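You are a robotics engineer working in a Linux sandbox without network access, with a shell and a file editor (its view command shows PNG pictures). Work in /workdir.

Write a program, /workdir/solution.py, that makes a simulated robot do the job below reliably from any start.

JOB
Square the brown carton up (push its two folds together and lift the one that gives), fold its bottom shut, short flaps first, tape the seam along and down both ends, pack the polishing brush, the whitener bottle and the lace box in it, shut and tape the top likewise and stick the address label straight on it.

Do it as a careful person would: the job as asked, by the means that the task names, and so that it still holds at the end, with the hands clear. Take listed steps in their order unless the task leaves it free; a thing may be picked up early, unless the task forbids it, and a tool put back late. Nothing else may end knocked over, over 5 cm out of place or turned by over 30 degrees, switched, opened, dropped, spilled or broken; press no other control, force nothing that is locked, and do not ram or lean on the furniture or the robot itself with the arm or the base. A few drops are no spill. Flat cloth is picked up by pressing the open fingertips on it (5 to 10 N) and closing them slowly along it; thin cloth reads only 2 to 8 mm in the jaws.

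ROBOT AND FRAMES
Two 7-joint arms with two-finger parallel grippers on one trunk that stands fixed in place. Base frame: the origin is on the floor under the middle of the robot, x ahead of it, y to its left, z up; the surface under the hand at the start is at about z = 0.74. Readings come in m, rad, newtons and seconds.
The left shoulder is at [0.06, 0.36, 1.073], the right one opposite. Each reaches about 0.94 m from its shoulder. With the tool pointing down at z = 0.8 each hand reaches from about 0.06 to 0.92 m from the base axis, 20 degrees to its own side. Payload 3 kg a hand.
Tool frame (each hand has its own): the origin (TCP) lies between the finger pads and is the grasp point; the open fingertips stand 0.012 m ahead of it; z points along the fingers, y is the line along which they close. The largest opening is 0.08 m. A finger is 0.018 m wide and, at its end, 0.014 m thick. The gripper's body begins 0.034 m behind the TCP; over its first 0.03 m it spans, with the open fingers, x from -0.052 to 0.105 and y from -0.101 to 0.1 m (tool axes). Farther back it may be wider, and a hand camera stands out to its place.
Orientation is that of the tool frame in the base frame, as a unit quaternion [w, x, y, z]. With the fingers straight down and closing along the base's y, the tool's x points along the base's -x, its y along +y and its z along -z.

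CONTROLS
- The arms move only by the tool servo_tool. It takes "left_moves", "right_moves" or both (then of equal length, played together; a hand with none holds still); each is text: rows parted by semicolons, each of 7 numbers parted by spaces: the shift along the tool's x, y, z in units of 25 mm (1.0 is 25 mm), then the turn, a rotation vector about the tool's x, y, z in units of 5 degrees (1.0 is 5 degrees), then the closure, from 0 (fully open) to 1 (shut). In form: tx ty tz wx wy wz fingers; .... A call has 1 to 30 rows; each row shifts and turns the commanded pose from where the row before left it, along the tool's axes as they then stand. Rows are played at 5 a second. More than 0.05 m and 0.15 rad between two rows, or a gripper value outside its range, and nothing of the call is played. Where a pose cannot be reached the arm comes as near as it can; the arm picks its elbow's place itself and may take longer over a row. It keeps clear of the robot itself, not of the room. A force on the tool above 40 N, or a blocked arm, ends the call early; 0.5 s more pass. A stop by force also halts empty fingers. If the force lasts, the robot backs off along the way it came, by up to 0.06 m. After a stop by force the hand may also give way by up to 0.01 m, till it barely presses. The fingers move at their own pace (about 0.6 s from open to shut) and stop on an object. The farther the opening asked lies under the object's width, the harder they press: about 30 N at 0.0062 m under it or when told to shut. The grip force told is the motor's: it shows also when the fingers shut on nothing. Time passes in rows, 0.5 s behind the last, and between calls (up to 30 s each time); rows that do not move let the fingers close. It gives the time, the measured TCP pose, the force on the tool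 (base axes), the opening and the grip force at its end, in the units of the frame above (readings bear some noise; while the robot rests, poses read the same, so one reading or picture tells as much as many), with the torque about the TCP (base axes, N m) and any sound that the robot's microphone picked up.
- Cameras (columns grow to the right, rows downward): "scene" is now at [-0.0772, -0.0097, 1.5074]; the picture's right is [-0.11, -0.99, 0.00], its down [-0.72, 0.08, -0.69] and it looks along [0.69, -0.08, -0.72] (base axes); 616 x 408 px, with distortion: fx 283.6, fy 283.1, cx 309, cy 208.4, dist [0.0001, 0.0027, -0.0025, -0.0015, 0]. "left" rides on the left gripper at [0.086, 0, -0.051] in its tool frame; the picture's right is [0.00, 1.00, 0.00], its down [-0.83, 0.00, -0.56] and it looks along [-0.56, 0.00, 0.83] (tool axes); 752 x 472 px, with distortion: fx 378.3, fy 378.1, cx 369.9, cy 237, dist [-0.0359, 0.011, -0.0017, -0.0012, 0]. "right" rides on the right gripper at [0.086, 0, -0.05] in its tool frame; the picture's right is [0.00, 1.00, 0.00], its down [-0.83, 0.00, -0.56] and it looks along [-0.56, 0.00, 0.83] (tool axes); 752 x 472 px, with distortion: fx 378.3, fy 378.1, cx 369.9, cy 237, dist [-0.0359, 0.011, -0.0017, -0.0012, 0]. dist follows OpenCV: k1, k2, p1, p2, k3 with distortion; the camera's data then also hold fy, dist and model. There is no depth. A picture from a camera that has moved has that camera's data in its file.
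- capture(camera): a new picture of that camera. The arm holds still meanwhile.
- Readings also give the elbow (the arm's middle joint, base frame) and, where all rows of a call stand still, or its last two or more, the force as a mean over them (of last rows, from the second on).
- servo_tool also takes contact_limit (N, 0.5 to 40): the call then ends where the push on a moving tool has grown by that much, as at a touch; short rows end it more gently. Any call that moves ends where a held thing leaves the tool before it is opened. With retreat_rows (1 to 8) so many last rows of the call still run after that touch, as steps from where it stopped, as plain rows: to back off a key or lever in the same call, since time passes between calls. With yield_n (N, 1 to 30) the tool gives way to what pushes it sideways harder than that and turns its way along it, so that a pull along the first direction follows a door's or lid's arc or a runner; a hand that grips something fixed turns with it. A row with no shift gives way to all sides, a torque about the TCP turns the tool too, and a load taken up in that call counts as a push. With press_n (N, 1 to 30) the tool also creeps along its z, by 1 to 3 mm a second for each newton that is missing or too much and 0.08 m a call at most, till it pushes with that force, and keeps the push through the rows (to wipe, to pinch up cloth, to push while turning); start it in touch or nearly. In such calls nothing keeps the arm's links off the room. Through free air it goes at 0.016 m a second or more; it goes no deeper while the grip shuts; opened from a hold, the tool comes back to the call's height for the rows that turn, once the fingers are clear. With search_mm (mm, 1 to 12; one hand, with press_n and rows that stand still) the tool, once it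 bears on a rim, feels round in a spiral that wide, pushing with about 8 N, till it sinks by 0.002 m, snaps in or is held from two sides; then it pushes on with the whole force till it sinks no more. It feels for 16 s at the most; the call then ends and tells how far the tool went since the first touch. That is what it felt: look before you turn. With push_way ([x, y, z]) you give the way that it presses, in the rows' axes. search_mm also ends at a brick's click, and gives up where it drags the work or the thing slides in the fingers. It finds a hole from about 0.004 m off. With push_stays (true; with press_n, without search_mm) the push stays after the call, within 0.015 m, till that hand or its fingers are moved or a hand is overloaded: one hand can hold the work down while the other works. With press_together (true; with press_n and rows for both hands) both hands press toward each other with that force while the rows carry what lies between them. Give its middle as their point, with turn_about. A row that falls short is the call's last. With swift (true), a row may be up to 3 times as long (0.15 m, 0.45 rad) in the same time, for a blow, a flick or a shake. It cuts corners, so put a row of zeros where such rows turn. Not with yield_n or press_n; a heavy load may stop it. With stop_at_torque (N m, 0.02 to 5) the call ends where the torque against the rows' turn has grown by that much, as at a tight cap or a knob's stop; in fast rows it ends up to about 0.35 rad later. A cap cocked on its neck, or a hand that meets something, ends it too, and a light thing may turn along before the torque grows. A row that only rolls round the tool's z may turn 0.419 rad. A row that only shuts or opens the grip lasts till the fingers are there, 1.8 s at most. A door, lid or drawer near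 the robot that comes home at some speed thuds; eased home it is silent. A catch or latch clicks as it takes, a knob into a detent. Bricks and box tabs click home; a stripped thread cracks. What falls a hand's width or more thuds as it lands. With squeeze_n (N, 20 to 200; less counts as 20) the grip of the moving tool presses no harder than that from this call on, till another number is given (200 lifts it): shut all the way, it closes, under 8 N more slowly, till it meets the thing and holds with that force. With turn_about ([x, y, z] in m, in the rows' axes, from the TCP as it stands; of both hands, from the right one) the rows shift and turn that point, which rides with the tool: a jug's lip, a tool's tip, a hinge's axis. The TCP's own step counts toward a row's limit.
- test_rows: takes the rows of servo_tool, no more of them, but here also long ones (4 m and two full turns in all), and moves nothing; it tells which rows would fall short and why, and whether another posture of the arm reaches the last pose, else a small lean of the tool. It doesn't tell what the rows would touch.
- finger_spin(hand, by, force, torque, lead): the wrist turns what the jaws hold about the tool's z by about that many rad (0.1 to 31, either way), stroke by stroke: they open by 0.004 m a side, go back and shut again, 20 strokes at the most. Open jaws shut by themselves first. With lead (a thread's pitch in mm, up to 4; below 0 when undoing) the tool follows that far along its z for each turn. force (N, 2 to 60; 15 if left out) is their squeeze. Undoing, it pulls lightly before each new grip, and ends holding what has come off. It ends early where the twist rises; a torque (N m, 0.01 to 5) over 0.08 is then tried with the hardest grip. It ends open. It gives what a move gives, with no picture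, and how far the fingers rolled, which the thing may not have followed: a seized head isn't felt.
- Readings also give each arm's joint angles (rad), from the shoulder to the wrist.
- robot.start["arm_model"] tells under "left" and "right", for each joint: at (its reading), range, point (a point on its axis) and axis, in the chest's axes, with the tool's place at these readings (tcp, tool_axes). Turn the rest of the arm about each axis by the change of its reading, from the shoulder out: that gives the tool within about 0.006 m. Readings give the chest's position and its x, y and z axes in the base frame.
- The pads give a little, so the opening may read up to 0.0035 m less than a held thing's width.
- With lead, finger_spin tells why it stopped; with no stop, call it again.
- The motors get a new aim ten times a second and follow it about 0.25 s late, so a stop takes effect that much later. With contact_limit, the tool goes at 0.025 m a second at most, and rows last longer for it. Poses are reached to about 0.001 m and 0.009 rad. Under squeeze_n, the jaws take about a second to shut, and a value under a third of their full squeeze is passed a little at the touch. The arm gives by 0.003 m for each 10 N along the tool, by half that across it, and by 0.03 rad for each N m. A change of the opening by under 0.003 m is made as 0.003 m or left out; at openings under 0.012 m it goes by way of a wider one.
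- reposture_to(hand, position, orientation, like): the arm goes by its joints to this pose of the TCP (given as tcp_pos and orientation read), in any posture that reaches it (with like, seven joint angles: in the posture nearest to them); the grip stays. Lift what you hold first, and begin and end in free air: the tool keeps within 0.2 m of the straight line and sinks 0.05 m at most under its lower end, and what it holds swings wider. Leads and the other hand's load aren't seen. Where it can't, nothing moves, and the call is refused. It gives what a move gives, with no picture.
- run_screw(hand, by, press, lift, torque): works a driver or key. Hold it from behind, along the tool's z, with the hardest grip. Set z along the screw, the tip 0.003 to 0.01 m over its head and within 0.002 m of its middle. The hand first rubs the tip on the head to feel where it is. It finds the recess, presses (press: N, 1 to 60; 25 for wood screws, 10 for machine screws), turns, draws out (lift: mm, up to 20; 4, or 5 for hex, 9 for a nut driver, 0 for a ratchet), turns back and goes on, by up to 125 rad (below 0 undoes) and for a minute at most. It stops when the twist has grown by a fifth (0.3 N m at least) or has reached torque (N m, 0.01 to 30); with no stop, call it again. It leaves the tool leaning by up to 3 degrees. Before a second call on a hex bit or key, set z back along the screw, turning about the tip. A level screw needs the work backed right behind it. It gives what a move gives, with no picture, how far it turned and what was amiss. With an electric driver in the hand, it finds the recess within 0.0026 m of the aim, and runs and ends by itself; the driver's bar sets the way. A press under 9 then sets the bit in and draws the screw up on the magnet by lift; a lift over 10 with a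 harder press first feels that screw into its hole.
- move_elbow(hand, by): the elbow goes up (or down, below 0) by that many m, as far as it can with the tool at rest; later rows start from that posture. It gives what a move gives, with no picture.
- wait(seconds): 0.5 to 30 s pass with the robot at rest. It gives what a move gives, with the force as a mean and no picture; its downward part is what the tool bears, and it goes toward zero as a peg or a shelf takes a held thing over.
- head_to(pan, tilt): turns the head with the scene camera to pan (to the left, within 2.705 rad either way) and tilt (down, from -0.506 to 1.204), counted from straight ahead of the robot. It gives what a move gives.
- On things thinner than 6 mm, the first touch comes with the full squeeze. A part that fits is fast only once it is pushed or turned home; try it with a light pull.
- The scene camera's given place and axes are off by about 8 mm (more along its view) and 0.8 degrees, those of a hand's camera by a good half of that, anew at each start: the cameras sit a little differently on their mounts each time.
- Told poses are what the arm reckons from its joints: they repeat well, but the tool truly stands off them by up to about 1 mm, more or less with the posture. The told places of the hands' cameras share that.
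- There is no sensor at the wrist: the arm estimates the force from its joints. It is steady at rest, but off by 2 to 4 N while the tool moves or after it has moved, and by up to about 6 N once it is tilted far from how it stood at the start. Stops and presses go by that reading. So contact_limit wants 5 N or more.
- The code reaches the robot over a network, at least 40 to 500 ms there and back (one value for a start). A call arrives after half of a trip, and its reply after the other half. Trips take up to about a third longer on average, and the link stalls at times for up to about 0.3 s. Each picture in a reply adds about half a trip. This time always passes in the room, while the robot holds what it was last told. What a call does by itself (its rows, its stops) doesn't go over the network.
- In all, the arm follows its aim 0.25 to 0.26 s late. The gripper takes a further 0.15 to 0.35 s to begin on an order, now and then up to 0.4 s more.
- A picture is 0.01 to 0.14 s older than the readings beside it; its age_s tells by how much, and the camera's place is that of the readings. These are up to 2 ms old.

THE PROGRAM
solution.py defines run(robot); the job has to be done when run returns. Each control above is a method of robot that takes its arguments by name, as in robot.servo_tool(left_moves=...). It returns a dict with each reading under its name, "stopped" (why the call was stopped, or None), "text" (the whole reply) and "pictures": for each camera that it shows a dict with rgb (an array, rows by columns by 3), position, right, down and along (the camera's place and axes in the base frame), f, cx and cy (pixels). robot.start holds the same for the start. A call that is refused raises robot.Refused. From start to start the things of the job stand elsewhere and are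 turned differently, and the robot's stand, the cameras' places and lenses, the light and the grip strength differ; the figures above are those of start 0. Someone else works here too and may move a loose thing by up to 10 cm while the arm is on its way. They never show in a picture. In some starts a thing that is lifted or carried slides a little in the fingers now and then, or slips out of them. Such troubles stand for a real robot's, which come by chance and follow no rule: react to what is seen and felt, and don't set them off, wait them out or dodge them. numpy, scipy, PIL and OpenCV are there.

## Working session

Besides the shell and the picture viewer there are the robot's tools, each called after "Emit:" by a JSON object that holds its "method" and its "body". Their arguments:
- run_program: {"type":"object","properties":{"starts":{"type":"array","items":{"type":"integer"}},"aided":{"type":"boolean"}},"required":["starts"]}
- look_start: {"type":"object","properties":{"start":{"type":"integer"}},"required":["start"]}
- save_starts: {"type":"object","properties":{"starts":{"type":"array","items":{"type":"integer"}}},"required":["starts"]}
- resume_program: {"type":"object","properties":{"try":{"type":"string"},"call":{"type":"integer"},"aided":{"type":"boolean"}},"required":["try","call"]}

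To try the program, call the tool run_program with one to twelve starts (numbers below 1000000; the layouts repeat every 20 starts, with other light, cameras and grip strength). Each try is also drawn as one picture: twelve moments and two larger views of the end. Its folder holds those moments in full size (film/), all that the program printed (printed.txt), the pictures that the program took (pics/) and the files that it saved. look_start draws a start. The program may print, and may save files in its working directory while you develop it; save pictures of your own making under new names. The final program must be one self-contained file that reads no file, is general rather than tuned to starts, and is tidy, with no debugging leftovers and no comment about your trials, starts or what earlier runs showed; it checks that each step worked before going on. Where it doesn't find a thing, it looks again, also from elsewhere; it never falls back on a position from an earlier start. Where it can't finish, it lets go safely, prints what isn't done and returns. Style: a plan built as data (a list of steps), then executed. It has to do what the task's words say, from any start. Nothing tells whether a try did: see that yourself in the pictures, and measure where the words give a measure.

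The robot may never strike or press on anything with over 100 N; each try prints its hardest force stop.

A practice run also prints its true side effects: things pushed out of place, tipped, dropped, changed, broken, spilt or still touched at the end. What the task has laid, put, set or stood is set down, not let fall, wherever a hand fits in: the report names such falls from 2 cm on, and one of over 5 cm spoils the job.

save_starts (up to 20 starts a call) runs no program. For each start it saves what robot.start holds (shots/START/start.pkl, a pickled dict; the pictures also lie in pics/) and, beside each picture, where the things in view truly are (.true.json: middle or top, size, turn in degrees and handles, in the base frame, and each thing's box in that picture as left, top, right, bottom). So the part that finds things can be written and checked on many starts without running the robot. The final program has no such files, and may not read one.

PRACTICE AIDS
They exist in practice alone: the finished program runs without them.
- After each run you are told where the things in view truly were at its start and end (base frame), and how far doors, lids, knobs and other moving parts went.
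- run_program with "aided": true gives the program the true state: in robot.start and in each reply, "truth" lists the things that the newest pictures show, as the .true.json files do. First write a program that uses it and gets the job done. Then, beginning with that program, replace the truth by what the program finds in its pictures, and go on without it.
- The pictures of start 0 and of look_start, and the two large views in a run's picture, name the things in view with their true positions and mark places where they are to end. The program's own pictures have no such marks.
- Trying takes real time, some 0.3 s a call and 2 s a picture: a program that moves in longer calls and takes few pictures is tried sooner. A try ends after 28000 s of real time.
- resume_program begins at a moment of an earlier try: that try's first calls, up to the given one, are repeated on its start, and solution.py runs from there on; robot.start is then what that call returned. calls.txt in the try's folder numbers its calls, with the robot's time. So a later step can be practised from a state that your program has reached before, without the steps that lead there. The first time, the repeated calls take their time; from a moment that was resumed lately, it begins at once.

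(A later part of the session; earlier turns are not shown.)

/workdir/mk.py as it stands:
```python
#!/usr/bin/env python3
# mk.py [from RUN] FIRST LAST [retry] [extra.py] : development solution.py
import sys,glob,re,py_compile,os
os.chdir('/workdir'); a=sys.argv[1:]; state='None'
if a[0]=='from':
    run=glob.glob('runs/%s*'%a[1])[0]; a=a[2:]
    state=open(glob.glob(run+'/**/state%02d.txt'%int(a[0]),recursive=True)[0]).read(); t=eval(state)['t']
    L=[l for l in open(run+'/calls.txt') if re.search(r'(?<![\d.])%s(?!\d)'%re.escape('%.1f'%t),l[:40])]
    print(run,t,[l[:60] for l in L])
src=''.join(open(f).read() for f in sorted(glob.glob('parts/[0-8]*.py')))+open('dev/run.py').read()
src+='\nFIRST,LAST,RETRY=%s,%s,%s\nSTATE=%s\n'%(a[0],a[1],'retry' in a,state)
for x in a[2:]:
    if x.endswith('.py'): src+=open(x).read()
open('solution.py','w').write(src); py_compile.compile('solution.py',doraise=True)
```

```bash
cd /workdir; ls; wc -l parts/* solution.py
```

```text
__pycache__
dev
make.sh
mk.py
my
parts
pics
runs
shots
solution.py
start0
   122 parts/10_geometry.py
   114 parts/20_arm.py
   132 parts/30_planner.py
   244 parts/40_hands.py
   258 parts/44_views.py
   205 parts/46_carton.py
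   376 parts/50_ways.py
   191 parts/60_bench.py
    59 parts/70_steps.py
   189 parts/71_handle.py
   212 parts/72_square.py
   228 parts/74_shut.py
    54 parts/76_pack.py
    77 parts/78_label.py
    72 parts/80_plan.py
  2610 solution.py
  5143 total
```

```bash
cd /workdir; ./mk.py 0 13 retry; tail -90 solution.py
```

```text
                return True
        except (Trouble, bench.robot.Refused) as trouble:
            print(f"Trouble while trying to {text}: {trouble}")
    return False


def run(robot):
    bench = Bench(robot)
    for done, (text, acts) in enumerate(PLAN):
        if not carry_out(bench, text, acts):
            print("Not done: " + "; ".join(text for text, _ in PLAN[done:]))
            return
    print("The carton is packed, taped and labelled.")


# ---- development harness
import pickle,base64,time,traceback,json
np.set_printoptions(precision=3,suppress=True,linewidth=200)
class Proxy:
    def __init__(s,r): s.r=r; s.start=r.start; s.Refused=r.Refused; s.T={}; s.q={}; s.log=open('log.txt','w'); s.ql=open('joints.txt','w'); s.t=r.start.get('time_s',0)
    def __getattr__(s,n):
        f=getattr(s.r,n)
        def g(**k):
            try: o=f(**k)
            except s.Refused as e: print('REFUSED',n,{a:np.round(b,3) if isinstance(b,list) else b for a,b in k.items()},'from',s.q.get(k.get('hand')),e,file=s.log,flush=True); raise
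            s.q={h:o.get(h+'_joint angles',s.q.get(h)) for h in HANDS}
            if 'like' in k and np.abs(np.array(k['like'])-s.q[k['hand']]).max()>0.05: print('OTHER POSTURE',np.round(k['like'],2),s.q[k['hand']],file=s.log)
            s.t=o.get('time_s',s.t)
            if n!='capture': print(n,s.t,s.q,file=s.ql,flush=True)
            if o.get('truth'): s.T={t['name']:t for t in o['truth']}
            extra=[l for l in o['text'].split('\n') if l and not l.startswith(("left","right","chest","head","time_s","truth","stops so far"))]
            print('%.1f'%s.t,n,{a:(b.count(';')+1 if isinstance(b,str) and 'moves' in a else b) for a,b in k.items() if a not in('position','orientation','like')},*('%s p%s F%s g%.1f/%.0f'%(h[0],o.get(h+'_tcp_pos'),o.get(h+'_contact_force'),1000*o.get(h+'_finger_gap',0),o.get(h+'_grasp_force',0)) for h in HANDS if n!='capture'),'T%s'%o.get('right_torque') if n=='servo_tool' else '',str(extra)[:300] if n!='capture' else brief(s.T)+''.join(' GUN %s %s'%(t['centre'],t.get('tilt')) for t in o.get('truth',[]) if t['name']=='red tape gun' and t['centre'][2]>0.9),file=s.log,flush=True)
            return o
        return g
def brief(T):
    c=T.get("brown carton",{})
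    return '%s %s/%s '%(c.get('centre'),c.get('yaw'),c.get('tilt'))+" ".join("".join(w[0] for w in n.split()[2:]).upper()+"=%.0f"%t["now"] for n,t in T.items() if ("flap" in n and abs(t["now"])>2) or "left wall" in n)
def goods(T): return ' '.join('%s %s/%s/%s'%(n.split()[-1],t.get('centre'),t.get('yaw'),t.get('tilt',0)) for n,t in T.items() if n.split()[-1] in('box','brush','bottle','gun'))
def cs(c): return c and '%s %.4f %.4f yaw %.1f sh %.1f fl %s'%(c.stance,c.x,c.y,c.yaw,c.shear,np.round(c.flaps))
def plain(v):
    if isinstance(v,tuple) and hasattr(v,'_fields'): return ('NT',type(v).__name__,[plain(x) for x in v])
    if isinstance(v,np.ndarray): return ('A',v.tolist())
    if isinstance(v,dict): return {k:plain(x) for k,x in v.items()}
    if isinstance(v,list): return [plain(x) for x in v]
    if isinstance(v,tuple): return ('T',[plain(x) for x in v])
    if isinstance(v,np.generic): return v.item()
    return v
def unplain(v):
    if isinstance(v,tuple): return globals()[v[1]](*map(unplain,v[2])) if v[0]=='NT' else np.array(v[1]) if v[0]=='A' else tuple(map(unplain,v[1]))
    if isinstance(v,dict): return {k:unplain(x) for k,x in v.items()}
    if isinstance(v,list): return [unplain(x) for x in v]
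    return v
def save(b,k):
    st={a:v for a,v in vars(b).items() if a not in('robot','hands','planner','rated','found_again')}
    open('state%02d.txt'%k,'w').write(repr(dict(t=b.robot.t,bench=plain(st),aim=plain(b.hands.aim),load=plain(b.hands.load),model=b.robot.start['arm_model'])))
def restore(robot,S):
    robot.start['arm_model']=S['model']
    if 'left_tcp_pos' not in robot.start or 'chest position' not in robot.start: robot.start.update(robot.wait(seconds=0.5))
    b=Bench(robot); vars(b).update(unplain(S["bench"])); b.hands.aim=unplain(S['aim'])
    b.hands.load={h:(np.array(l[0]).reshape(-1,3),np.array(l[1])) for h,l in unplain(S['load']).items()}
    return b
_View=View.__init__
def _view(self,picture,mount,balls,n=[0]):
    _View(self,picture,mount,balls); n[0]+=1
    pickle.dump(({k:(cv2.imencode('.png',v)[1] if k=='rgb' else v) for k,v in picture.items()},mount.copy(),balls),open('view%03d.pkl'%n[0],'wb'))
View.__init__=_view
def name_of(act): return act.__name__ if hasattr(act,'__name__') else act.func.__name__
def run(robot):
    robot=Proxy(robot)
    b=restore(robot,STATE) if STATE else Bench(robot)
    def logged(k,act):
        def g(b):
            t0,c0=time.time(),time.process_time()
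            print('##',k,name_of(act),file=robot.log,flush=True)
            try: act(b)
            except Exception as e:
                msg=('FAILED',k,name_of(act),'t=%.0f'%robot.t,repr(e)[:200],[f'{f.name}:{f.lineno}' for f in traceback.extract_tb(e.__traceback__)][1:6])
                print(*msg); print(*msg,file=robot.log,flush=True); robot.capture(camera='scene'); raise
            finally: print('#=',k,name_of(act),'t=%.0f real %.0f cpu %.0f'%(robot.t,time.time()-t0,time.process_time()-c0),cs(b.carton),'|',brief(robot.T),goods(robot.T) if name_of(act)=='pack' else '',file=robot.log,flush=True)
        return g
    for k,(text,acts) in list(enumerate(PLAN))[FIRST:LAST]:
        acts=[logged(k,a) for a in acts]
        try: ok=carry_out(b,text,acts) if RETRY else ([a(b) for a in acts],True)[1]
        except Exception as e: ok=False; print(repr(e)[:200],[f'{f.name}:{f.lineno}' for f in traceback.extract_tb(e.__traceback__)][-3:])
        if not ok: print('GAVE UP at',k,text); return
        save(b,k+1)
    print('ALL DONE',cs(b.carton),'|',brief(robot.T))

FIRST,LAST,RETRY=0,13,True
STATE=None
```

Emit:
{"method": "run_program", "body": {"starts": [83,86,88,89,91,93,94,95,98,99,82,85], "aided": true}}

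```text
start 83: the program ran to its end; ended at 1179 s after 561 calls; force stops 0; side effects: none; picture: runs/083_start83/film.png
truly, at the start (base frame, m): polishing brush middle [0.362, 0.127, 0.759], turned 160.0 degrees; brown carton inside top [0.396, -0.303, 0.828], turned -91.0 degrees; whitener bottle middle [0.35, -0.082, 0.775], turned 90.0 degrees; lace box middle [0.352, 0.016, 0.755], turned -100.0 degrees; address label middle [0.58, -0.045, 0.815], turned -74.0 degrees; label feeder middle [0.605, -0.038, 0.777], turned -74.0 degrees; brown carton back wall middle [0.438, -0.473, 0.752], turned to 178.0 degrees (shut 90.0, open 0.0); brown carton back bottom flap middle [0.344, -0.472, 0.752], turned to 0.0 degrees (shut 90.0, open 0.0); brown carton back top flap middle [0.531, -0.475, 0.752], turned to 0.0 degrees (shut 90.0, open 0.0); red tape gun middle [0.473, -0.654, 0.769], turned -8.0 degrees; brown carton front bottom flap middle [0.347, -0.302, 0.742], turned to 0.0 degrees (shut 90.0, open 0.0); brown carton left wall middle [0.441, -0.269, 0.749], turned to 2.0 degrees (shut 90.0, open 0.0); brown carton left bottom flap middle [0.351, -0.267, 0.749], turned to 0.0 degrees (shut 90.0, open 0.0); brown carton front top flap middle [0.534, -0.305, 0.742], turned to 0.0 degrees (shut 90.0, open 0.0); steel rod middle [0.455, 0.252, 0.762], turned 0.0 degrees; brown carton left top flap middle [0.531, -0.27, 0.749], turned to 0.0 degrees (shut 90.0, open 0.0)
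truly, at the end (base frame, m): brown carton middle [0.514, -0.346, 0.792], turned -143.0 degrees; address label middle [0.485, -0.311, 0.845], turned 127.0 degrees; brown carton right top flap middle [0.396, -0.324, 0.836], turned to 94.3 degrees (shut 90.0, open 0.0); brown carton front top flap middle [0.488, -0.311, 0.843], turned to 90.3 degrees (shut 90.0, open 0.0)
truly, parts that move: brown carton back wall turns from 90 (shut) to 0 (open) degrees: 178 at the start, 46 to 178 on the way, 92.1 at the end; brown carton back bottom flap turns from 90 (shut) to 0 (open) degrees: 0 at the start, -6 to 90.6 on the way, 90 at the end; brown carton back top flap turns from 90 (shut) to 0 (open) degrees: 0 at the start, -1.5 to 90.5 on the way, 90.4 at the end; brown carton front bottom flap turns from 90 (shut) to 0 (open) degrees: 0 at the start, 0 to 90.3 on the way, 90.1 at the end; brown carton left wall turns from 90 (shut) to 0 (open) degrees: 2 at the start, 2 to 134 on the way, 87.9 at the end; brown carton left bottom flap turns from 90 (shut) to 0 (open) degrees: 0 at the start, 0 to 143.9 on the way, 89.9 at the end; brown carton front top flap turns from 90 (shut) to 0 (open) degrees: 0 at the start, -1.5 to 90.3 on the way, 90.3 at the end; brown carton left top flap turns from 90 (shut) to 0 (open) degrees: 0 at the start, -1.4 to 92.9 on the way, 92.7 at the end
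FAILED 3 tape_seam t=428 Trouble('the tape gun cannot be led over the carton') ['tape_seam:2249']
Trouble while trying to tape the bottom: the tape gun cannot be led over the carton
FAILED 3 tape_seam t=432 Trouble('the tape gun cannot be led over the carton') ['tape_seam:2249']
Trouble while trying to tape the bottom: the tape gun cannot be led over the carton
FAILED 3 tape_seam t=437 Trouble('the tape gun cannot be led over the carton') ['tape_seam:2249']
Trouble while trying to tape the bottom: the tape gun cannot be led over the carton
ALL DONE upright 0.4572 -0.2798 yaw 36.9 sh 90.0 fl [90. 90. 90. 90.] | [0.514, -0.346, 0.792] -143.0/90 RTF=94 FTF=90

start 86: the program ran to its end; ended at 1071 s after 483 calls; force stops 0; side effects: none; picture: runs/083_start86/film.png
truly, at the start (base frame, m): brown carton middle [0.619, -0.207, 0.742], turned -111.0 degrees; polishing brush middle [0.603, 0.045, 0.759], turned 20.0 degrees; brown carton inside top [0.577, -0.191, 0.828], turned -111.0 degrees; whitener bottle middle [0.611, 0.179, 0.775], turned 97.0 degrees; lace box middle [0.469, 0.136, 0.755], turned 49.0 degrees; address label middle [0.722, 0.01, 0.815], turned -95.0 degrees; brown carton back bottom flap middle [0.471, -0.332, 0.752], turned to 0.0 degrees (shut 90.0, open 0.0); brown carton back wall middle [0.559, -0.365, 0.752], turned to 178.0 degrees (shut 90.0, open 0.0); brown carton right bottom flap middle [0.462, -0.367, 0.745], turned to -0.0 degrees (shut 90.0, open 0.0); brown carton front bottom flap middle [0.531, -0.173, 0.742], turned to 0.0 degrees (shut 90.0, open 0.0); steel rod middle [0.605, 0.302, 0.762], turned 0.0 degrees; brown carton back top flap middle [0.647, -0.399, 0.752], turned to 0.0 degrees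 (shut 90.0, open 0.0); brown carton left bottom flap middle [0.547, -0.142, 0.749], turned to 0.0 degrees (shut 90.0, open 0.0); brown carton left wall middle [0.631, -0.174, 0.749], turned to 2.0 degrees (shut 90.0, open 0.0); label feeder middle [0.748, 0.007, 0.777], turned -95.0 degrees; steel rod middle [0.605, 0.336, 0.762], turned 0.0 degrees
truly, at the end (base frame, m): brown carton middle [0.466, -0.132, 0.792], turned 34.0 degrees; address label middle [0.494, -0.169, 0.845], turned 124.0 degrees
truly, parts that move: brown carton back bottom flap turns from 90 (shut) to 0 (open) degrees: 0 at the start, -5.6 to 90.4 on the way, 90.2 at the end; brown carton back wall turns from 90 (shut) to 0 (open) degrees: 178 at the start, 45.2 to 178 on the way, 92 at the end; brown carton right bottom flap turns from 90 (shut) to 0 (open) degrees: -0 at the start, -0 to 154.8 on the way, 89.9 at the end; brown carton front bottom flap turns from 90 (shut) to 0 (open) degrees: 0 at the start, 0 to 90.5 on the way, 90 at the end; brown carton back top flap turns from 90 (shut) to 0 (open) degrees: 0 at the start, -1.5 to 90.4 on the way, 90.2 at the end; brown carton left bottom flap turns from 90 (shut) to 0 (open) degrees: 0 at the start, -0.1 to 155.7 on the way, 89.7 at the end; brown carton left wall turns from 90 (shut) to 0 (open) degrees: 2 at the start, 2 to 134.8 on the way, 88 at the end; brown carton left top flap turns from 90 (shut) to 0 (open) degrees: 0 at the start, -1.2 to 154.1 on the way, 94.9 at the end
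ALL DONE upright 0.5152 -0.2034 yaw -145.7 sh 90.2 fl [90. 90. 90. 90.] | [0.466, -0.132, 0.792] 34.0/90

start 88: the program ran to its end; ended at 1292 s after 573 calls; force stops 0; side effects: none; picture: runs/083_start88/film.png
truly, at the start (base frame, m): brown carton middle [0.516, -0.218, 0.742], turned -120.0 degrees; polishing brush middle [0.345, 0.028, 0.759], turned 106.0 degrees; brown carton inside top [0.478, -0.196, 0.828], turned -120.0 degrees; whitener bottle middle [0.498, 0.219, 0.775], turned 147.0 degrees; lace box middle [0.309, 0.172, 0.755], turned -71.0 degrees; address label middle [0.489, 0.024, 0.815], turned -91.0 degrees; brown carton back top flap middle [0.513, -0.412, 0.752], turned to 0.0 degrees (shut 90.0, open 0.0); brown carton front top flap middle [0.597, -0.265, 0.742], turned to 0.0 degrees (shut 90.0, open 0.0); brown carton back wall middle [0.431, -0.365, 0.752], turned to 178.0 degrees (shut 90.0, open 0.0); brown carton left top flap middle [0.612, -0.232, 0.749], turned to 0.0 degrees (shut 90.0, open 0.0); brown carton left wall middle [0.534, -0.187, 0.749], turned to 2.0 degrees (shut 90.0, open 0.0); label feeder middle [0.515, 0.024, 0.777], turned -91.0 degrees; leaflet middle [0.817, -0.237, 0.873], turned -89.0 degrees; brown carton back bottom flap middle [0.35, -0.318, 0.752], turned to 0.0 degrees (shut 90.0, open 0.0); brown carton front bottom flap middle [0.435, -0.171, 0.742], turned to 0.0 degrees (shut 90.0, open 0.0); brown carton left bottom flap middle [0.456, -0.143, 0.749], turned to 0.0 degrees (shut 90.0, open 0.0)
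truly, at the end (base frame, m): brown carton middle [0.434, -0.178, 0.792], turned 41.0 degrees; polishing brush middle [0.482, -0.266, 0.765], turned -50.0 degrees; whitener bottle middle [0.538, -0.266, 0.781], turned 51.0 degrees; lace box middle [0.493, -0.201, 0.761], turned -49.0 degrees; address label middle [0.467, -0.21, 0.845], turned 131.0 degrees; brown carton left top flap middle [0.432, -0.292, 0.837], turned to 92.6 degrees (shut 90.0, open 0.0)
truly, parts that move: brown carton back top flap turns from 90 (shut) to 0 (open) degrees: 0 at the start, -1.5 to 90.3 on the way, 90.2 at the end; brown carton front top flap turns from 90 (shut) to 0 (open) degrees: 0 at the start, -1.1 to 90.4 on the way, 90.3 at the end; brown carton back wall turns from 90 (shut) to 0 (open) degrees: 178 at the start, 45.6 to 178 on the way, 92.3 at the end; brown carton left top flap turns from 90 (shut) to 0 (open) degrees: 0 at the start, -1.2 to 152.6 on the way, 92.6 at the end; brown carton left wall turns from 90 (shut) to 0 (open) degrees: 2 at the start, 2 to 134.4 on the way, 87.7 at the end; brown carton back bottom flap turns from 90 (shut) to 0 (open) degrees: 0 at the start, -6.3 to 90.2 on the way, 90 at the end; brown carton front bottom flap turns from 90 (shut) to 0 (open) degrees: 0 at the start, 0 to 90.4 on the way, 90.3 at the end; brown carton left bottom flap turns from 90 (shut) to 0 (open) degrees: 0 at the start, -0.2 to 155.1 on the way, 89.9 at the end
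ALL DONE upright 0.4923 -0.2424 yaw -139.0 sh 90.1 fl [90. 90. 90. 90.] | [0.434, -0.178, 0.792] 41.0/90 LTF=93

start 89: the program ran to its end; ended at 1049 s after 516 calls; force stops 0; side effects: none; picture: runs/083_start89/film.png
truly, at the start (base frame, m): polishing brush middle [0.38, 0.015, 0.759], turned 113.0 degrees; brown carton inside top [0.388, -0.213, 0.828], turned -74.0 degrees; whitener bottle middle [0.315, 0.192, 0.775], turned 179.0 degrees; lace box middle [0.453, 0.2, 0.755], turned 30.0 degrees; address label middle [0.58, 0.053, 0.815], turned -58.0 degrees; brown carton back wall middle [0.477, -0.364, 0.752], turned to 178.0 degrees (shut 90.0, open 0.0); brown carton back top flap middle [0.568, -0.338, 0.752], turned to 0.0 degrees (shut 90.0, open 0.0); brown carton left wall middle [0.421, -0.167, 0.749], turned to 2.0 degrees (shut 90.0, open 0.0); brown carton back bottom flap middle [0.387, -0.39, 0.752], turned to 0.0 degrees (shut 90.0, open 0.0); brown carton front top flap middle [0.521, -0.175, 0.742], turned to 0.0 degrees (shut 90.0, open 0.0); brown carton front bottom flap middle [0.341, -0.226, 0.742], turned to 0.0 degrees (shut 90.0, open 0.0); brown carton left top flap middle [0.508, -0.142, 0.749], turned to 0.0 degrees (shut 90.0, open 0.0); brown carton left bottom flap middle [0.335, -0.191, 0.749], turned to 0.0 degrees (shut 90.0, open 0.0); label feeder middle [0.602, 0.067, 0.777], turned -58.0 degrees; leaflet middle [0.757, -0.293, 0.873], turned -97.0 degrees; red tape gun middle [0.435, -0.555, 0.769], turned -1.0 degrees
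truly, at the end (base frame, m): brown carton middle [0.54, -0.258, 0.792], turned -128.0 degrees; address label middle [0.509, -0.229, 0.845], turned 142.0 degrees
truly, parts that move: brown carton back wall turns from 90 (shut) to 0 (open) degrees: 178 at the start, 45.3 to 178 on the way, 90.9 at the end; brown carton back top flap turns from 90 (shut) to 0 (open) degrees: 0 at the start, -1.2 to 90.6 on the way, 90.5 at the end; brown carton left wall turns from 90 (shut) to 0 (open) degrees: 2 at the start, 2 to 134.7 on the way, 89.1 at the end; brown carton back bottom flap turns from 90 (shut) to 0 (open) degrees: 0 at the start, -6.1 to 90.7 on the way, 90 at the end; brown carton front top flap turns from 90 (shut) to 0 (open) degrees: 0 at the start, -1.5 to 90.4 on the way, 90.4 at the end; brown carton front bottom flap turns from 90 (shut) to 0 (open) degrees: 0 at the start, 0 to 90.5 on the way, 90 at the end; brown carton left top flap turns from 90 (shut) to 0 (open) degrees: 0 at the start, -1.2 to 153.2 on the way, 93.3 at the end; brown carton left bottom flap turns from 90 (shut) to 0 (open) degrees: 0 at the start, 0 to 158.5 on the way, 90 at the end
ALL DONE upright 0.4715 -0.2064 yaw 51.6 sh 90.0 fl [90. 90. 90. 90.] | [0.54, -0.258, 0.792] -128.0/90

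start 91: the program ran to its end; ended at 2333 s after 1132 calls; force stops 0; side effects: none; picture: runs/083_start91/film.png
truly, at the start (base frame, m): brown carton middle [0.608, -0.239, 0.742], turned -100.0 degrees; polishing brush middle [0.485, 0.003, 0.759], turned 57.0 degrees; brown carton inside top [0.565, -0.232, 0.828], turned -100.0 degrees; whitener bottle middle [0.443, 0.192, 0.775], turned -44.0 degrees; lace box middle [0.624, 0.127, 0.755], turned -100.0 degrees; address label middle [0.743, 0.031, 0.815], turned -77.0 degrees; brown carton back wall middle [0.58, -0.406, 0.752], turned to 178.0 degrees (shut 90.0, open 0.0); brown carton back bottom flap middle [0.488, -0.391, 0.752], turned to 0.0 degrees (shut 90.0, open 0.0); brown carton left wall middle [0.614, -0.204, 0.749], turned to 2.0 degrees (shut 90.0, open 0.0); brown carton back top flap middle [0.673, -0.422, 0.752], turned to 0.0 degrees (shut 90.0, open 0.0); brown carton front bottom flap middle [0.516, -0.223, 0.742], turned to 0.0 degrees (shut 90.0, open 0.0); brown carton right bottom flap middle [0.486, -0.426, 0.745], turned to -0.0 degrees (shut 90.0, open 0.0); brown carton left bottom flap middle [0.526, -0.189, 0.749], turned to 0.0 degrees (shut 90.0, open 0.0); brown carton front top flap middle [0.701, -0.254, 0.742], turned to 0.0 degrees (shut 90.0, open 0.0); brown carton left top flap middle [0.703, -0.219, 0.749], turned to 0.0 degrees (shut 90.0, open 0.0); steel rod middle [0.605, 0.302, 0.762], turned 0.0 degrees
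truly, at the end (base frame, m): brown carton middle [0.502, -0.092, 0.792], turned 34.0 degrees; address label middle [0.523, -0.134, 0.845], turned -56.0 degrees
truly, parts that move: brown carton back wall turns from 90 (shut) to 0 (open) degrees: 178 at the start, 45 to 178 on the way, 87.9 at the end; brown carton back bottom flap turns from 90 (shut) to 0 (open) degrees: 0 at the start, -6.8 to 90.3 on the way, 90 at the end; brown carton left wall turns from 90 (shut) to 0 (open) degrees: 2 at the start, 2 to 135 on the way, 92.1 at the end; brown carton back top flap turns from 90 (shut) to 0 (open) degrees: 0 at the start, -1.5 to 90.5 on the way, 90.3 at the end; brown carton front bottom flap turns from 90 (shut) to 0 (open) degrees: 0 at the start, 0 to 90.4 on the way, 90 at the end; brown carton right bottom flap turns from 90 (shut) to 0 (open) degrees: -0 at the start, -0.7 to 155.3 on the way, 89.7 at the end; brown carton left bottom flap turns from 90 (shut) to 0 (open) degrees: 0 at the start, -0.3 to 153.7 on the way, 90 at the end; brown carton front top flap turns from 90 (shut) to 0 (open) degrees: 0 at the start, -1.2 to 90.4 on the way, 90.3 at the end
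FAILED 3 tape_seam t=479 Trouble('the tape does not hold the seam') ['tape_seam:2272']
Trouble while trying to tape the bottom: the tape does not hold the seam
FAILED 3 tape_seam t=650 Trouble('the tape does not hold the seam') ['tape_seam:2272']
Trouble while trying to tape the bottom: the tape does not hold the seam
FAILED 3 tape_seam t=821 Trouble('the tape does not hold the seam') ['tape_seam:2272']
Trouble while trying to tape the bottom: the tape does not hold the seam
FAILED 9 tape_seam t=1564 Trouble('the tape does not hold the seam') ['tape_seam:2272']
Trouble while trying to tape the top: the tape does not hold the seam
FAILED 9 tape_seam t=1715 Trouble('the tape does not hold the seam') ['tape_seam:2272']
Trouble while trying to tape the top: the tape does not hold the seam
FAILED 9 tape_seam t=1862 Trouble('the tape does not hold the seam') ['tape_seam:2272']
Trouble while trying to tape the top: the tape does not hold the seam
FAILED 9 tape_seam t=1886 Trouble('stopped in row 8 (right hand): the held thing left the tool; the commanded pose is now the measured one') ['tape_seam:2252', 'take:1729', 'shift:455', 'move:452', 'follow:429']
Trouble while trying to tape the top: stopped in row 8 (right hand): the held thing left the tool; the commanded pose is now the measured one
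The tape gun has slipped out of the right hand.
FAILED 9 tape_seam t=2068 Trouble('the tape does not hold the seam') ['tape_seam:2272']
Trouble while trying to tape the top: the tape does not hold the seam
ALL DONE upright 0.5461 -0.1688 yaw -146.4 sh 90.0 fl [90. 90. 90. 90.] | [0.502, -0.092, 0.792] 34.0/90

start 93: the program ran to its end; ended at 1042 s after 504 calls; force stops 0; side effects: none; picture: runs/083_start93/film.png
truly, at the start (base frame, m): brown carton middle [0.412, -0.196, 0.742], turned -85.0 degrees; polishing brush middle [0.486, 0.232, 0.759], turned 45.0 degrees; brown carton inside top [0.368, -0.2, 0.828], turned -85.0 degrees; whitener bottle middle [0.352, 0.007, 0.775], turned 135.0 degrees; lace box middle [0.354, 0.215, 0.755], turned -16.0 degrees; address label middle [0.58, 0.039, 0.815], turned -119.0 degrees; label feeder middle [0.603, 0.026, 0.777], turned -119.0 degrees; brown carton back top flap middle [0.521, -0.356, 0.752], turned to 0.0 degrees (shut 90.0, open 0.0); brown carton back wall middle [0.428, -0.365, 0.752], turned to 178.0 degrees (shut 90.0, open 0.0); steel rod middle [0.455, 0.352, 0.762], turned 0.0 degrees; steel rod middle [0.455, 0.386, 0.762], turned 0.0 degrees; brown carton back bottom flap middle [0.334, -0.373, 0.752], turned to 0.0 degrees (shut 90.0, open 0.0); brown carton front top flap middle [0.506, -0.187, 0.742], turned to 0.0 degrees (shut 90.0, open 0.0); brown carton left top flap middle [0.499, -0.152, 0.749], turned to 0.0 degrees (shut 90.0, open 0.0); leaflet middle [0.812, -0.261, 0.873], turned -87.0 degrees; red tape gun middle [0.5, -0.619, 0.769], turned 18.0 degrees
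truly, at the end (base frame, m): brown carton middle [0.438, -0.129, 0.792], turned 38.0 degrees; address label middle [0.471, -0.162, 0.845], turned 128.0 degrees
truly, parts that move: brown carton back top flap turns from 90 (shut) to 0 (open) degrees: 0 at the start, -1.5 to 90.4 on the way, 90.3 at the end; brown carton back wall turns from 90 (shut) to 0 (open) degrees: 178 at the start, 45 to 178 on the way, 92.3 at the end; brown carton back bottom flap turns from 90 (shut) to 0 (open) degrees: 0 at the start, -6 to 90.3 on the way, 90.2 at the end; brown carton front top flap turns from 90 (shut) to 0 (open) degrees: 0 at the start, -0.5 to 90.4 on the way, 90.3 at the end; brown carton left top flap turns from 90 (shut) to 0 (open) degrees: 0 at the start, -1.3 to 154.1 on the way, 93.3 at the end; brown carton left wall turns from 90 (shut) to 0 (open) degrees: 2 at the start, 2 to 135 on the way, 87.7 at the end; brown carton left bottom flap turns from 90 (shut) to 0 (open) degrees: 0 at the start, -0.8 to 155.3 on the way, 89.7 at the end; brown carton front bottom flap turns from 90 (shut) to 0 (open) degrees: 0 at the start, 0 to 90.4 on the way, 90.2 at the end
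ALL DONE upright 0.4948 -0.1952 yaw -141.5 sh 90.1 fl [90. 90. 90. 90.] | [0.438, -0.129, 0.792] 38.0/90

start 94: the program ran to its end; ended at 1076 s after 505 calls; force stops 0; side effects: none; picture: runs/083_start94/film.png
truly, at the start (base frame, m): brown carton middle [0.569, -0.235, 0.742], turned -104.0 degrees; polishing brush middle [0.509, -0.022, 0.759], turned -1.0 degrees; brown carton inside top [0.525, -0.224, 0.828], turned -104.0 degrees; whitener bottle middle [0.599, 0.169, 0.775], turned -152.0 degrees; lace box middle [0.527, 0.079, 0.755], turned 170.0 degrees; address label middle [0.658, 0.05, 0.815], turned -114.0 degrees; label feeder middle [0.682, 0.04, 0.777], turned -114.0 degrees; brown carton left bottom flap middle [0.49, -0.179, 0.749], turned to 0.0 degrees (shut 90.0, open 0.0); brown carton left wall middle [0.577, -0.2, 0.749], turned to 2.0 degrees (shut 90.0, open 0.0); brown carton front bottom flap middle [0.478, -0.213, 0.742], turned to 0.0 degrees (shut 90.0, open 0.0); steel rod middle [0.605, 0.302, 0.762], turned 0.0 degrees; brown carton back wall middle [0.529, -0.4, 0.752], turned to 178.0 degrees (shut 90.0, open 0.0); brown carton back bottom flap middle [0.438, -0.378, 0.752], turned to 0.0 degrees (shut 90.0, open 0.0); brown carton left top flap middle [0.664, -0.222, 0.749], turned to 0.0 degrees (shut 90.0, open 0.0); brown carton front top flap middle [0.66, -0.257, 0.742], turned to 0.0 degrees (shut 90.0, open 0.0); steel rod middle [0.605, 0.336, 0.762], turned 0.0 degrees
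truly, at the end (base frame, m): brown carton middle [0.474, -0.115, 0.792], turned 30.0 degrees; address label middle [0.5, -0.151, 0.845], turned 120.0 degrees
truly, parts that move: brown carton left bottom flap turns from 90 (shut) to 0 (open) degrees: 0 at the start, -0.2 to 153.8 on the way, 89.7 at the end; brown carton left wall turns from 90 (shut) to 0 (open) degrees: 2 at the start, 2 to 134.6 on the way, 89 at the end; brown carton front bottom flap turns from 90 (shut) to 0 (open) degrees: 0 at the start, 0 to 90.6 on the way, 90 at the end; brown carton back wall turns from 90 (shut) to 0 (open) degrees: 178 at the start, 45.4 to 178 on the way, 91 at the end; brown carton back bottom flap turns from 90 (shut) to 0 (open) degrees: 0 at the start, -4.9 to 90.4 on the way, 90.2 at the end; brown carton left top flap turns from 90 (shut) to 0 (open) degrees: 0 at the start, -1.3 to 153.8 on the way, 99.2 at the end; brown carton front top flap turns from 90 (shut) to 0 (open) degrees: 0 at the start, -1.2 to 90.8 on the way, 90.7 at the end; brown carton back top flap turns from 90 (shut) to 0 (open) degrees: 0 at the start, -1.5 to 90.5 on the way, 90.5 at the end
ALL DONE upright 0.5171 -0.1897 yaw -150.4 sh 90.1 fl [90. 90. 90. 90.] | [0.474, -0.115, 0.792] 30.0/90

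start 95: the program ran to its end; ended at 1172 s after 587 calls; force stops 0; side effects: none; picture: runs/083_start95/film.png
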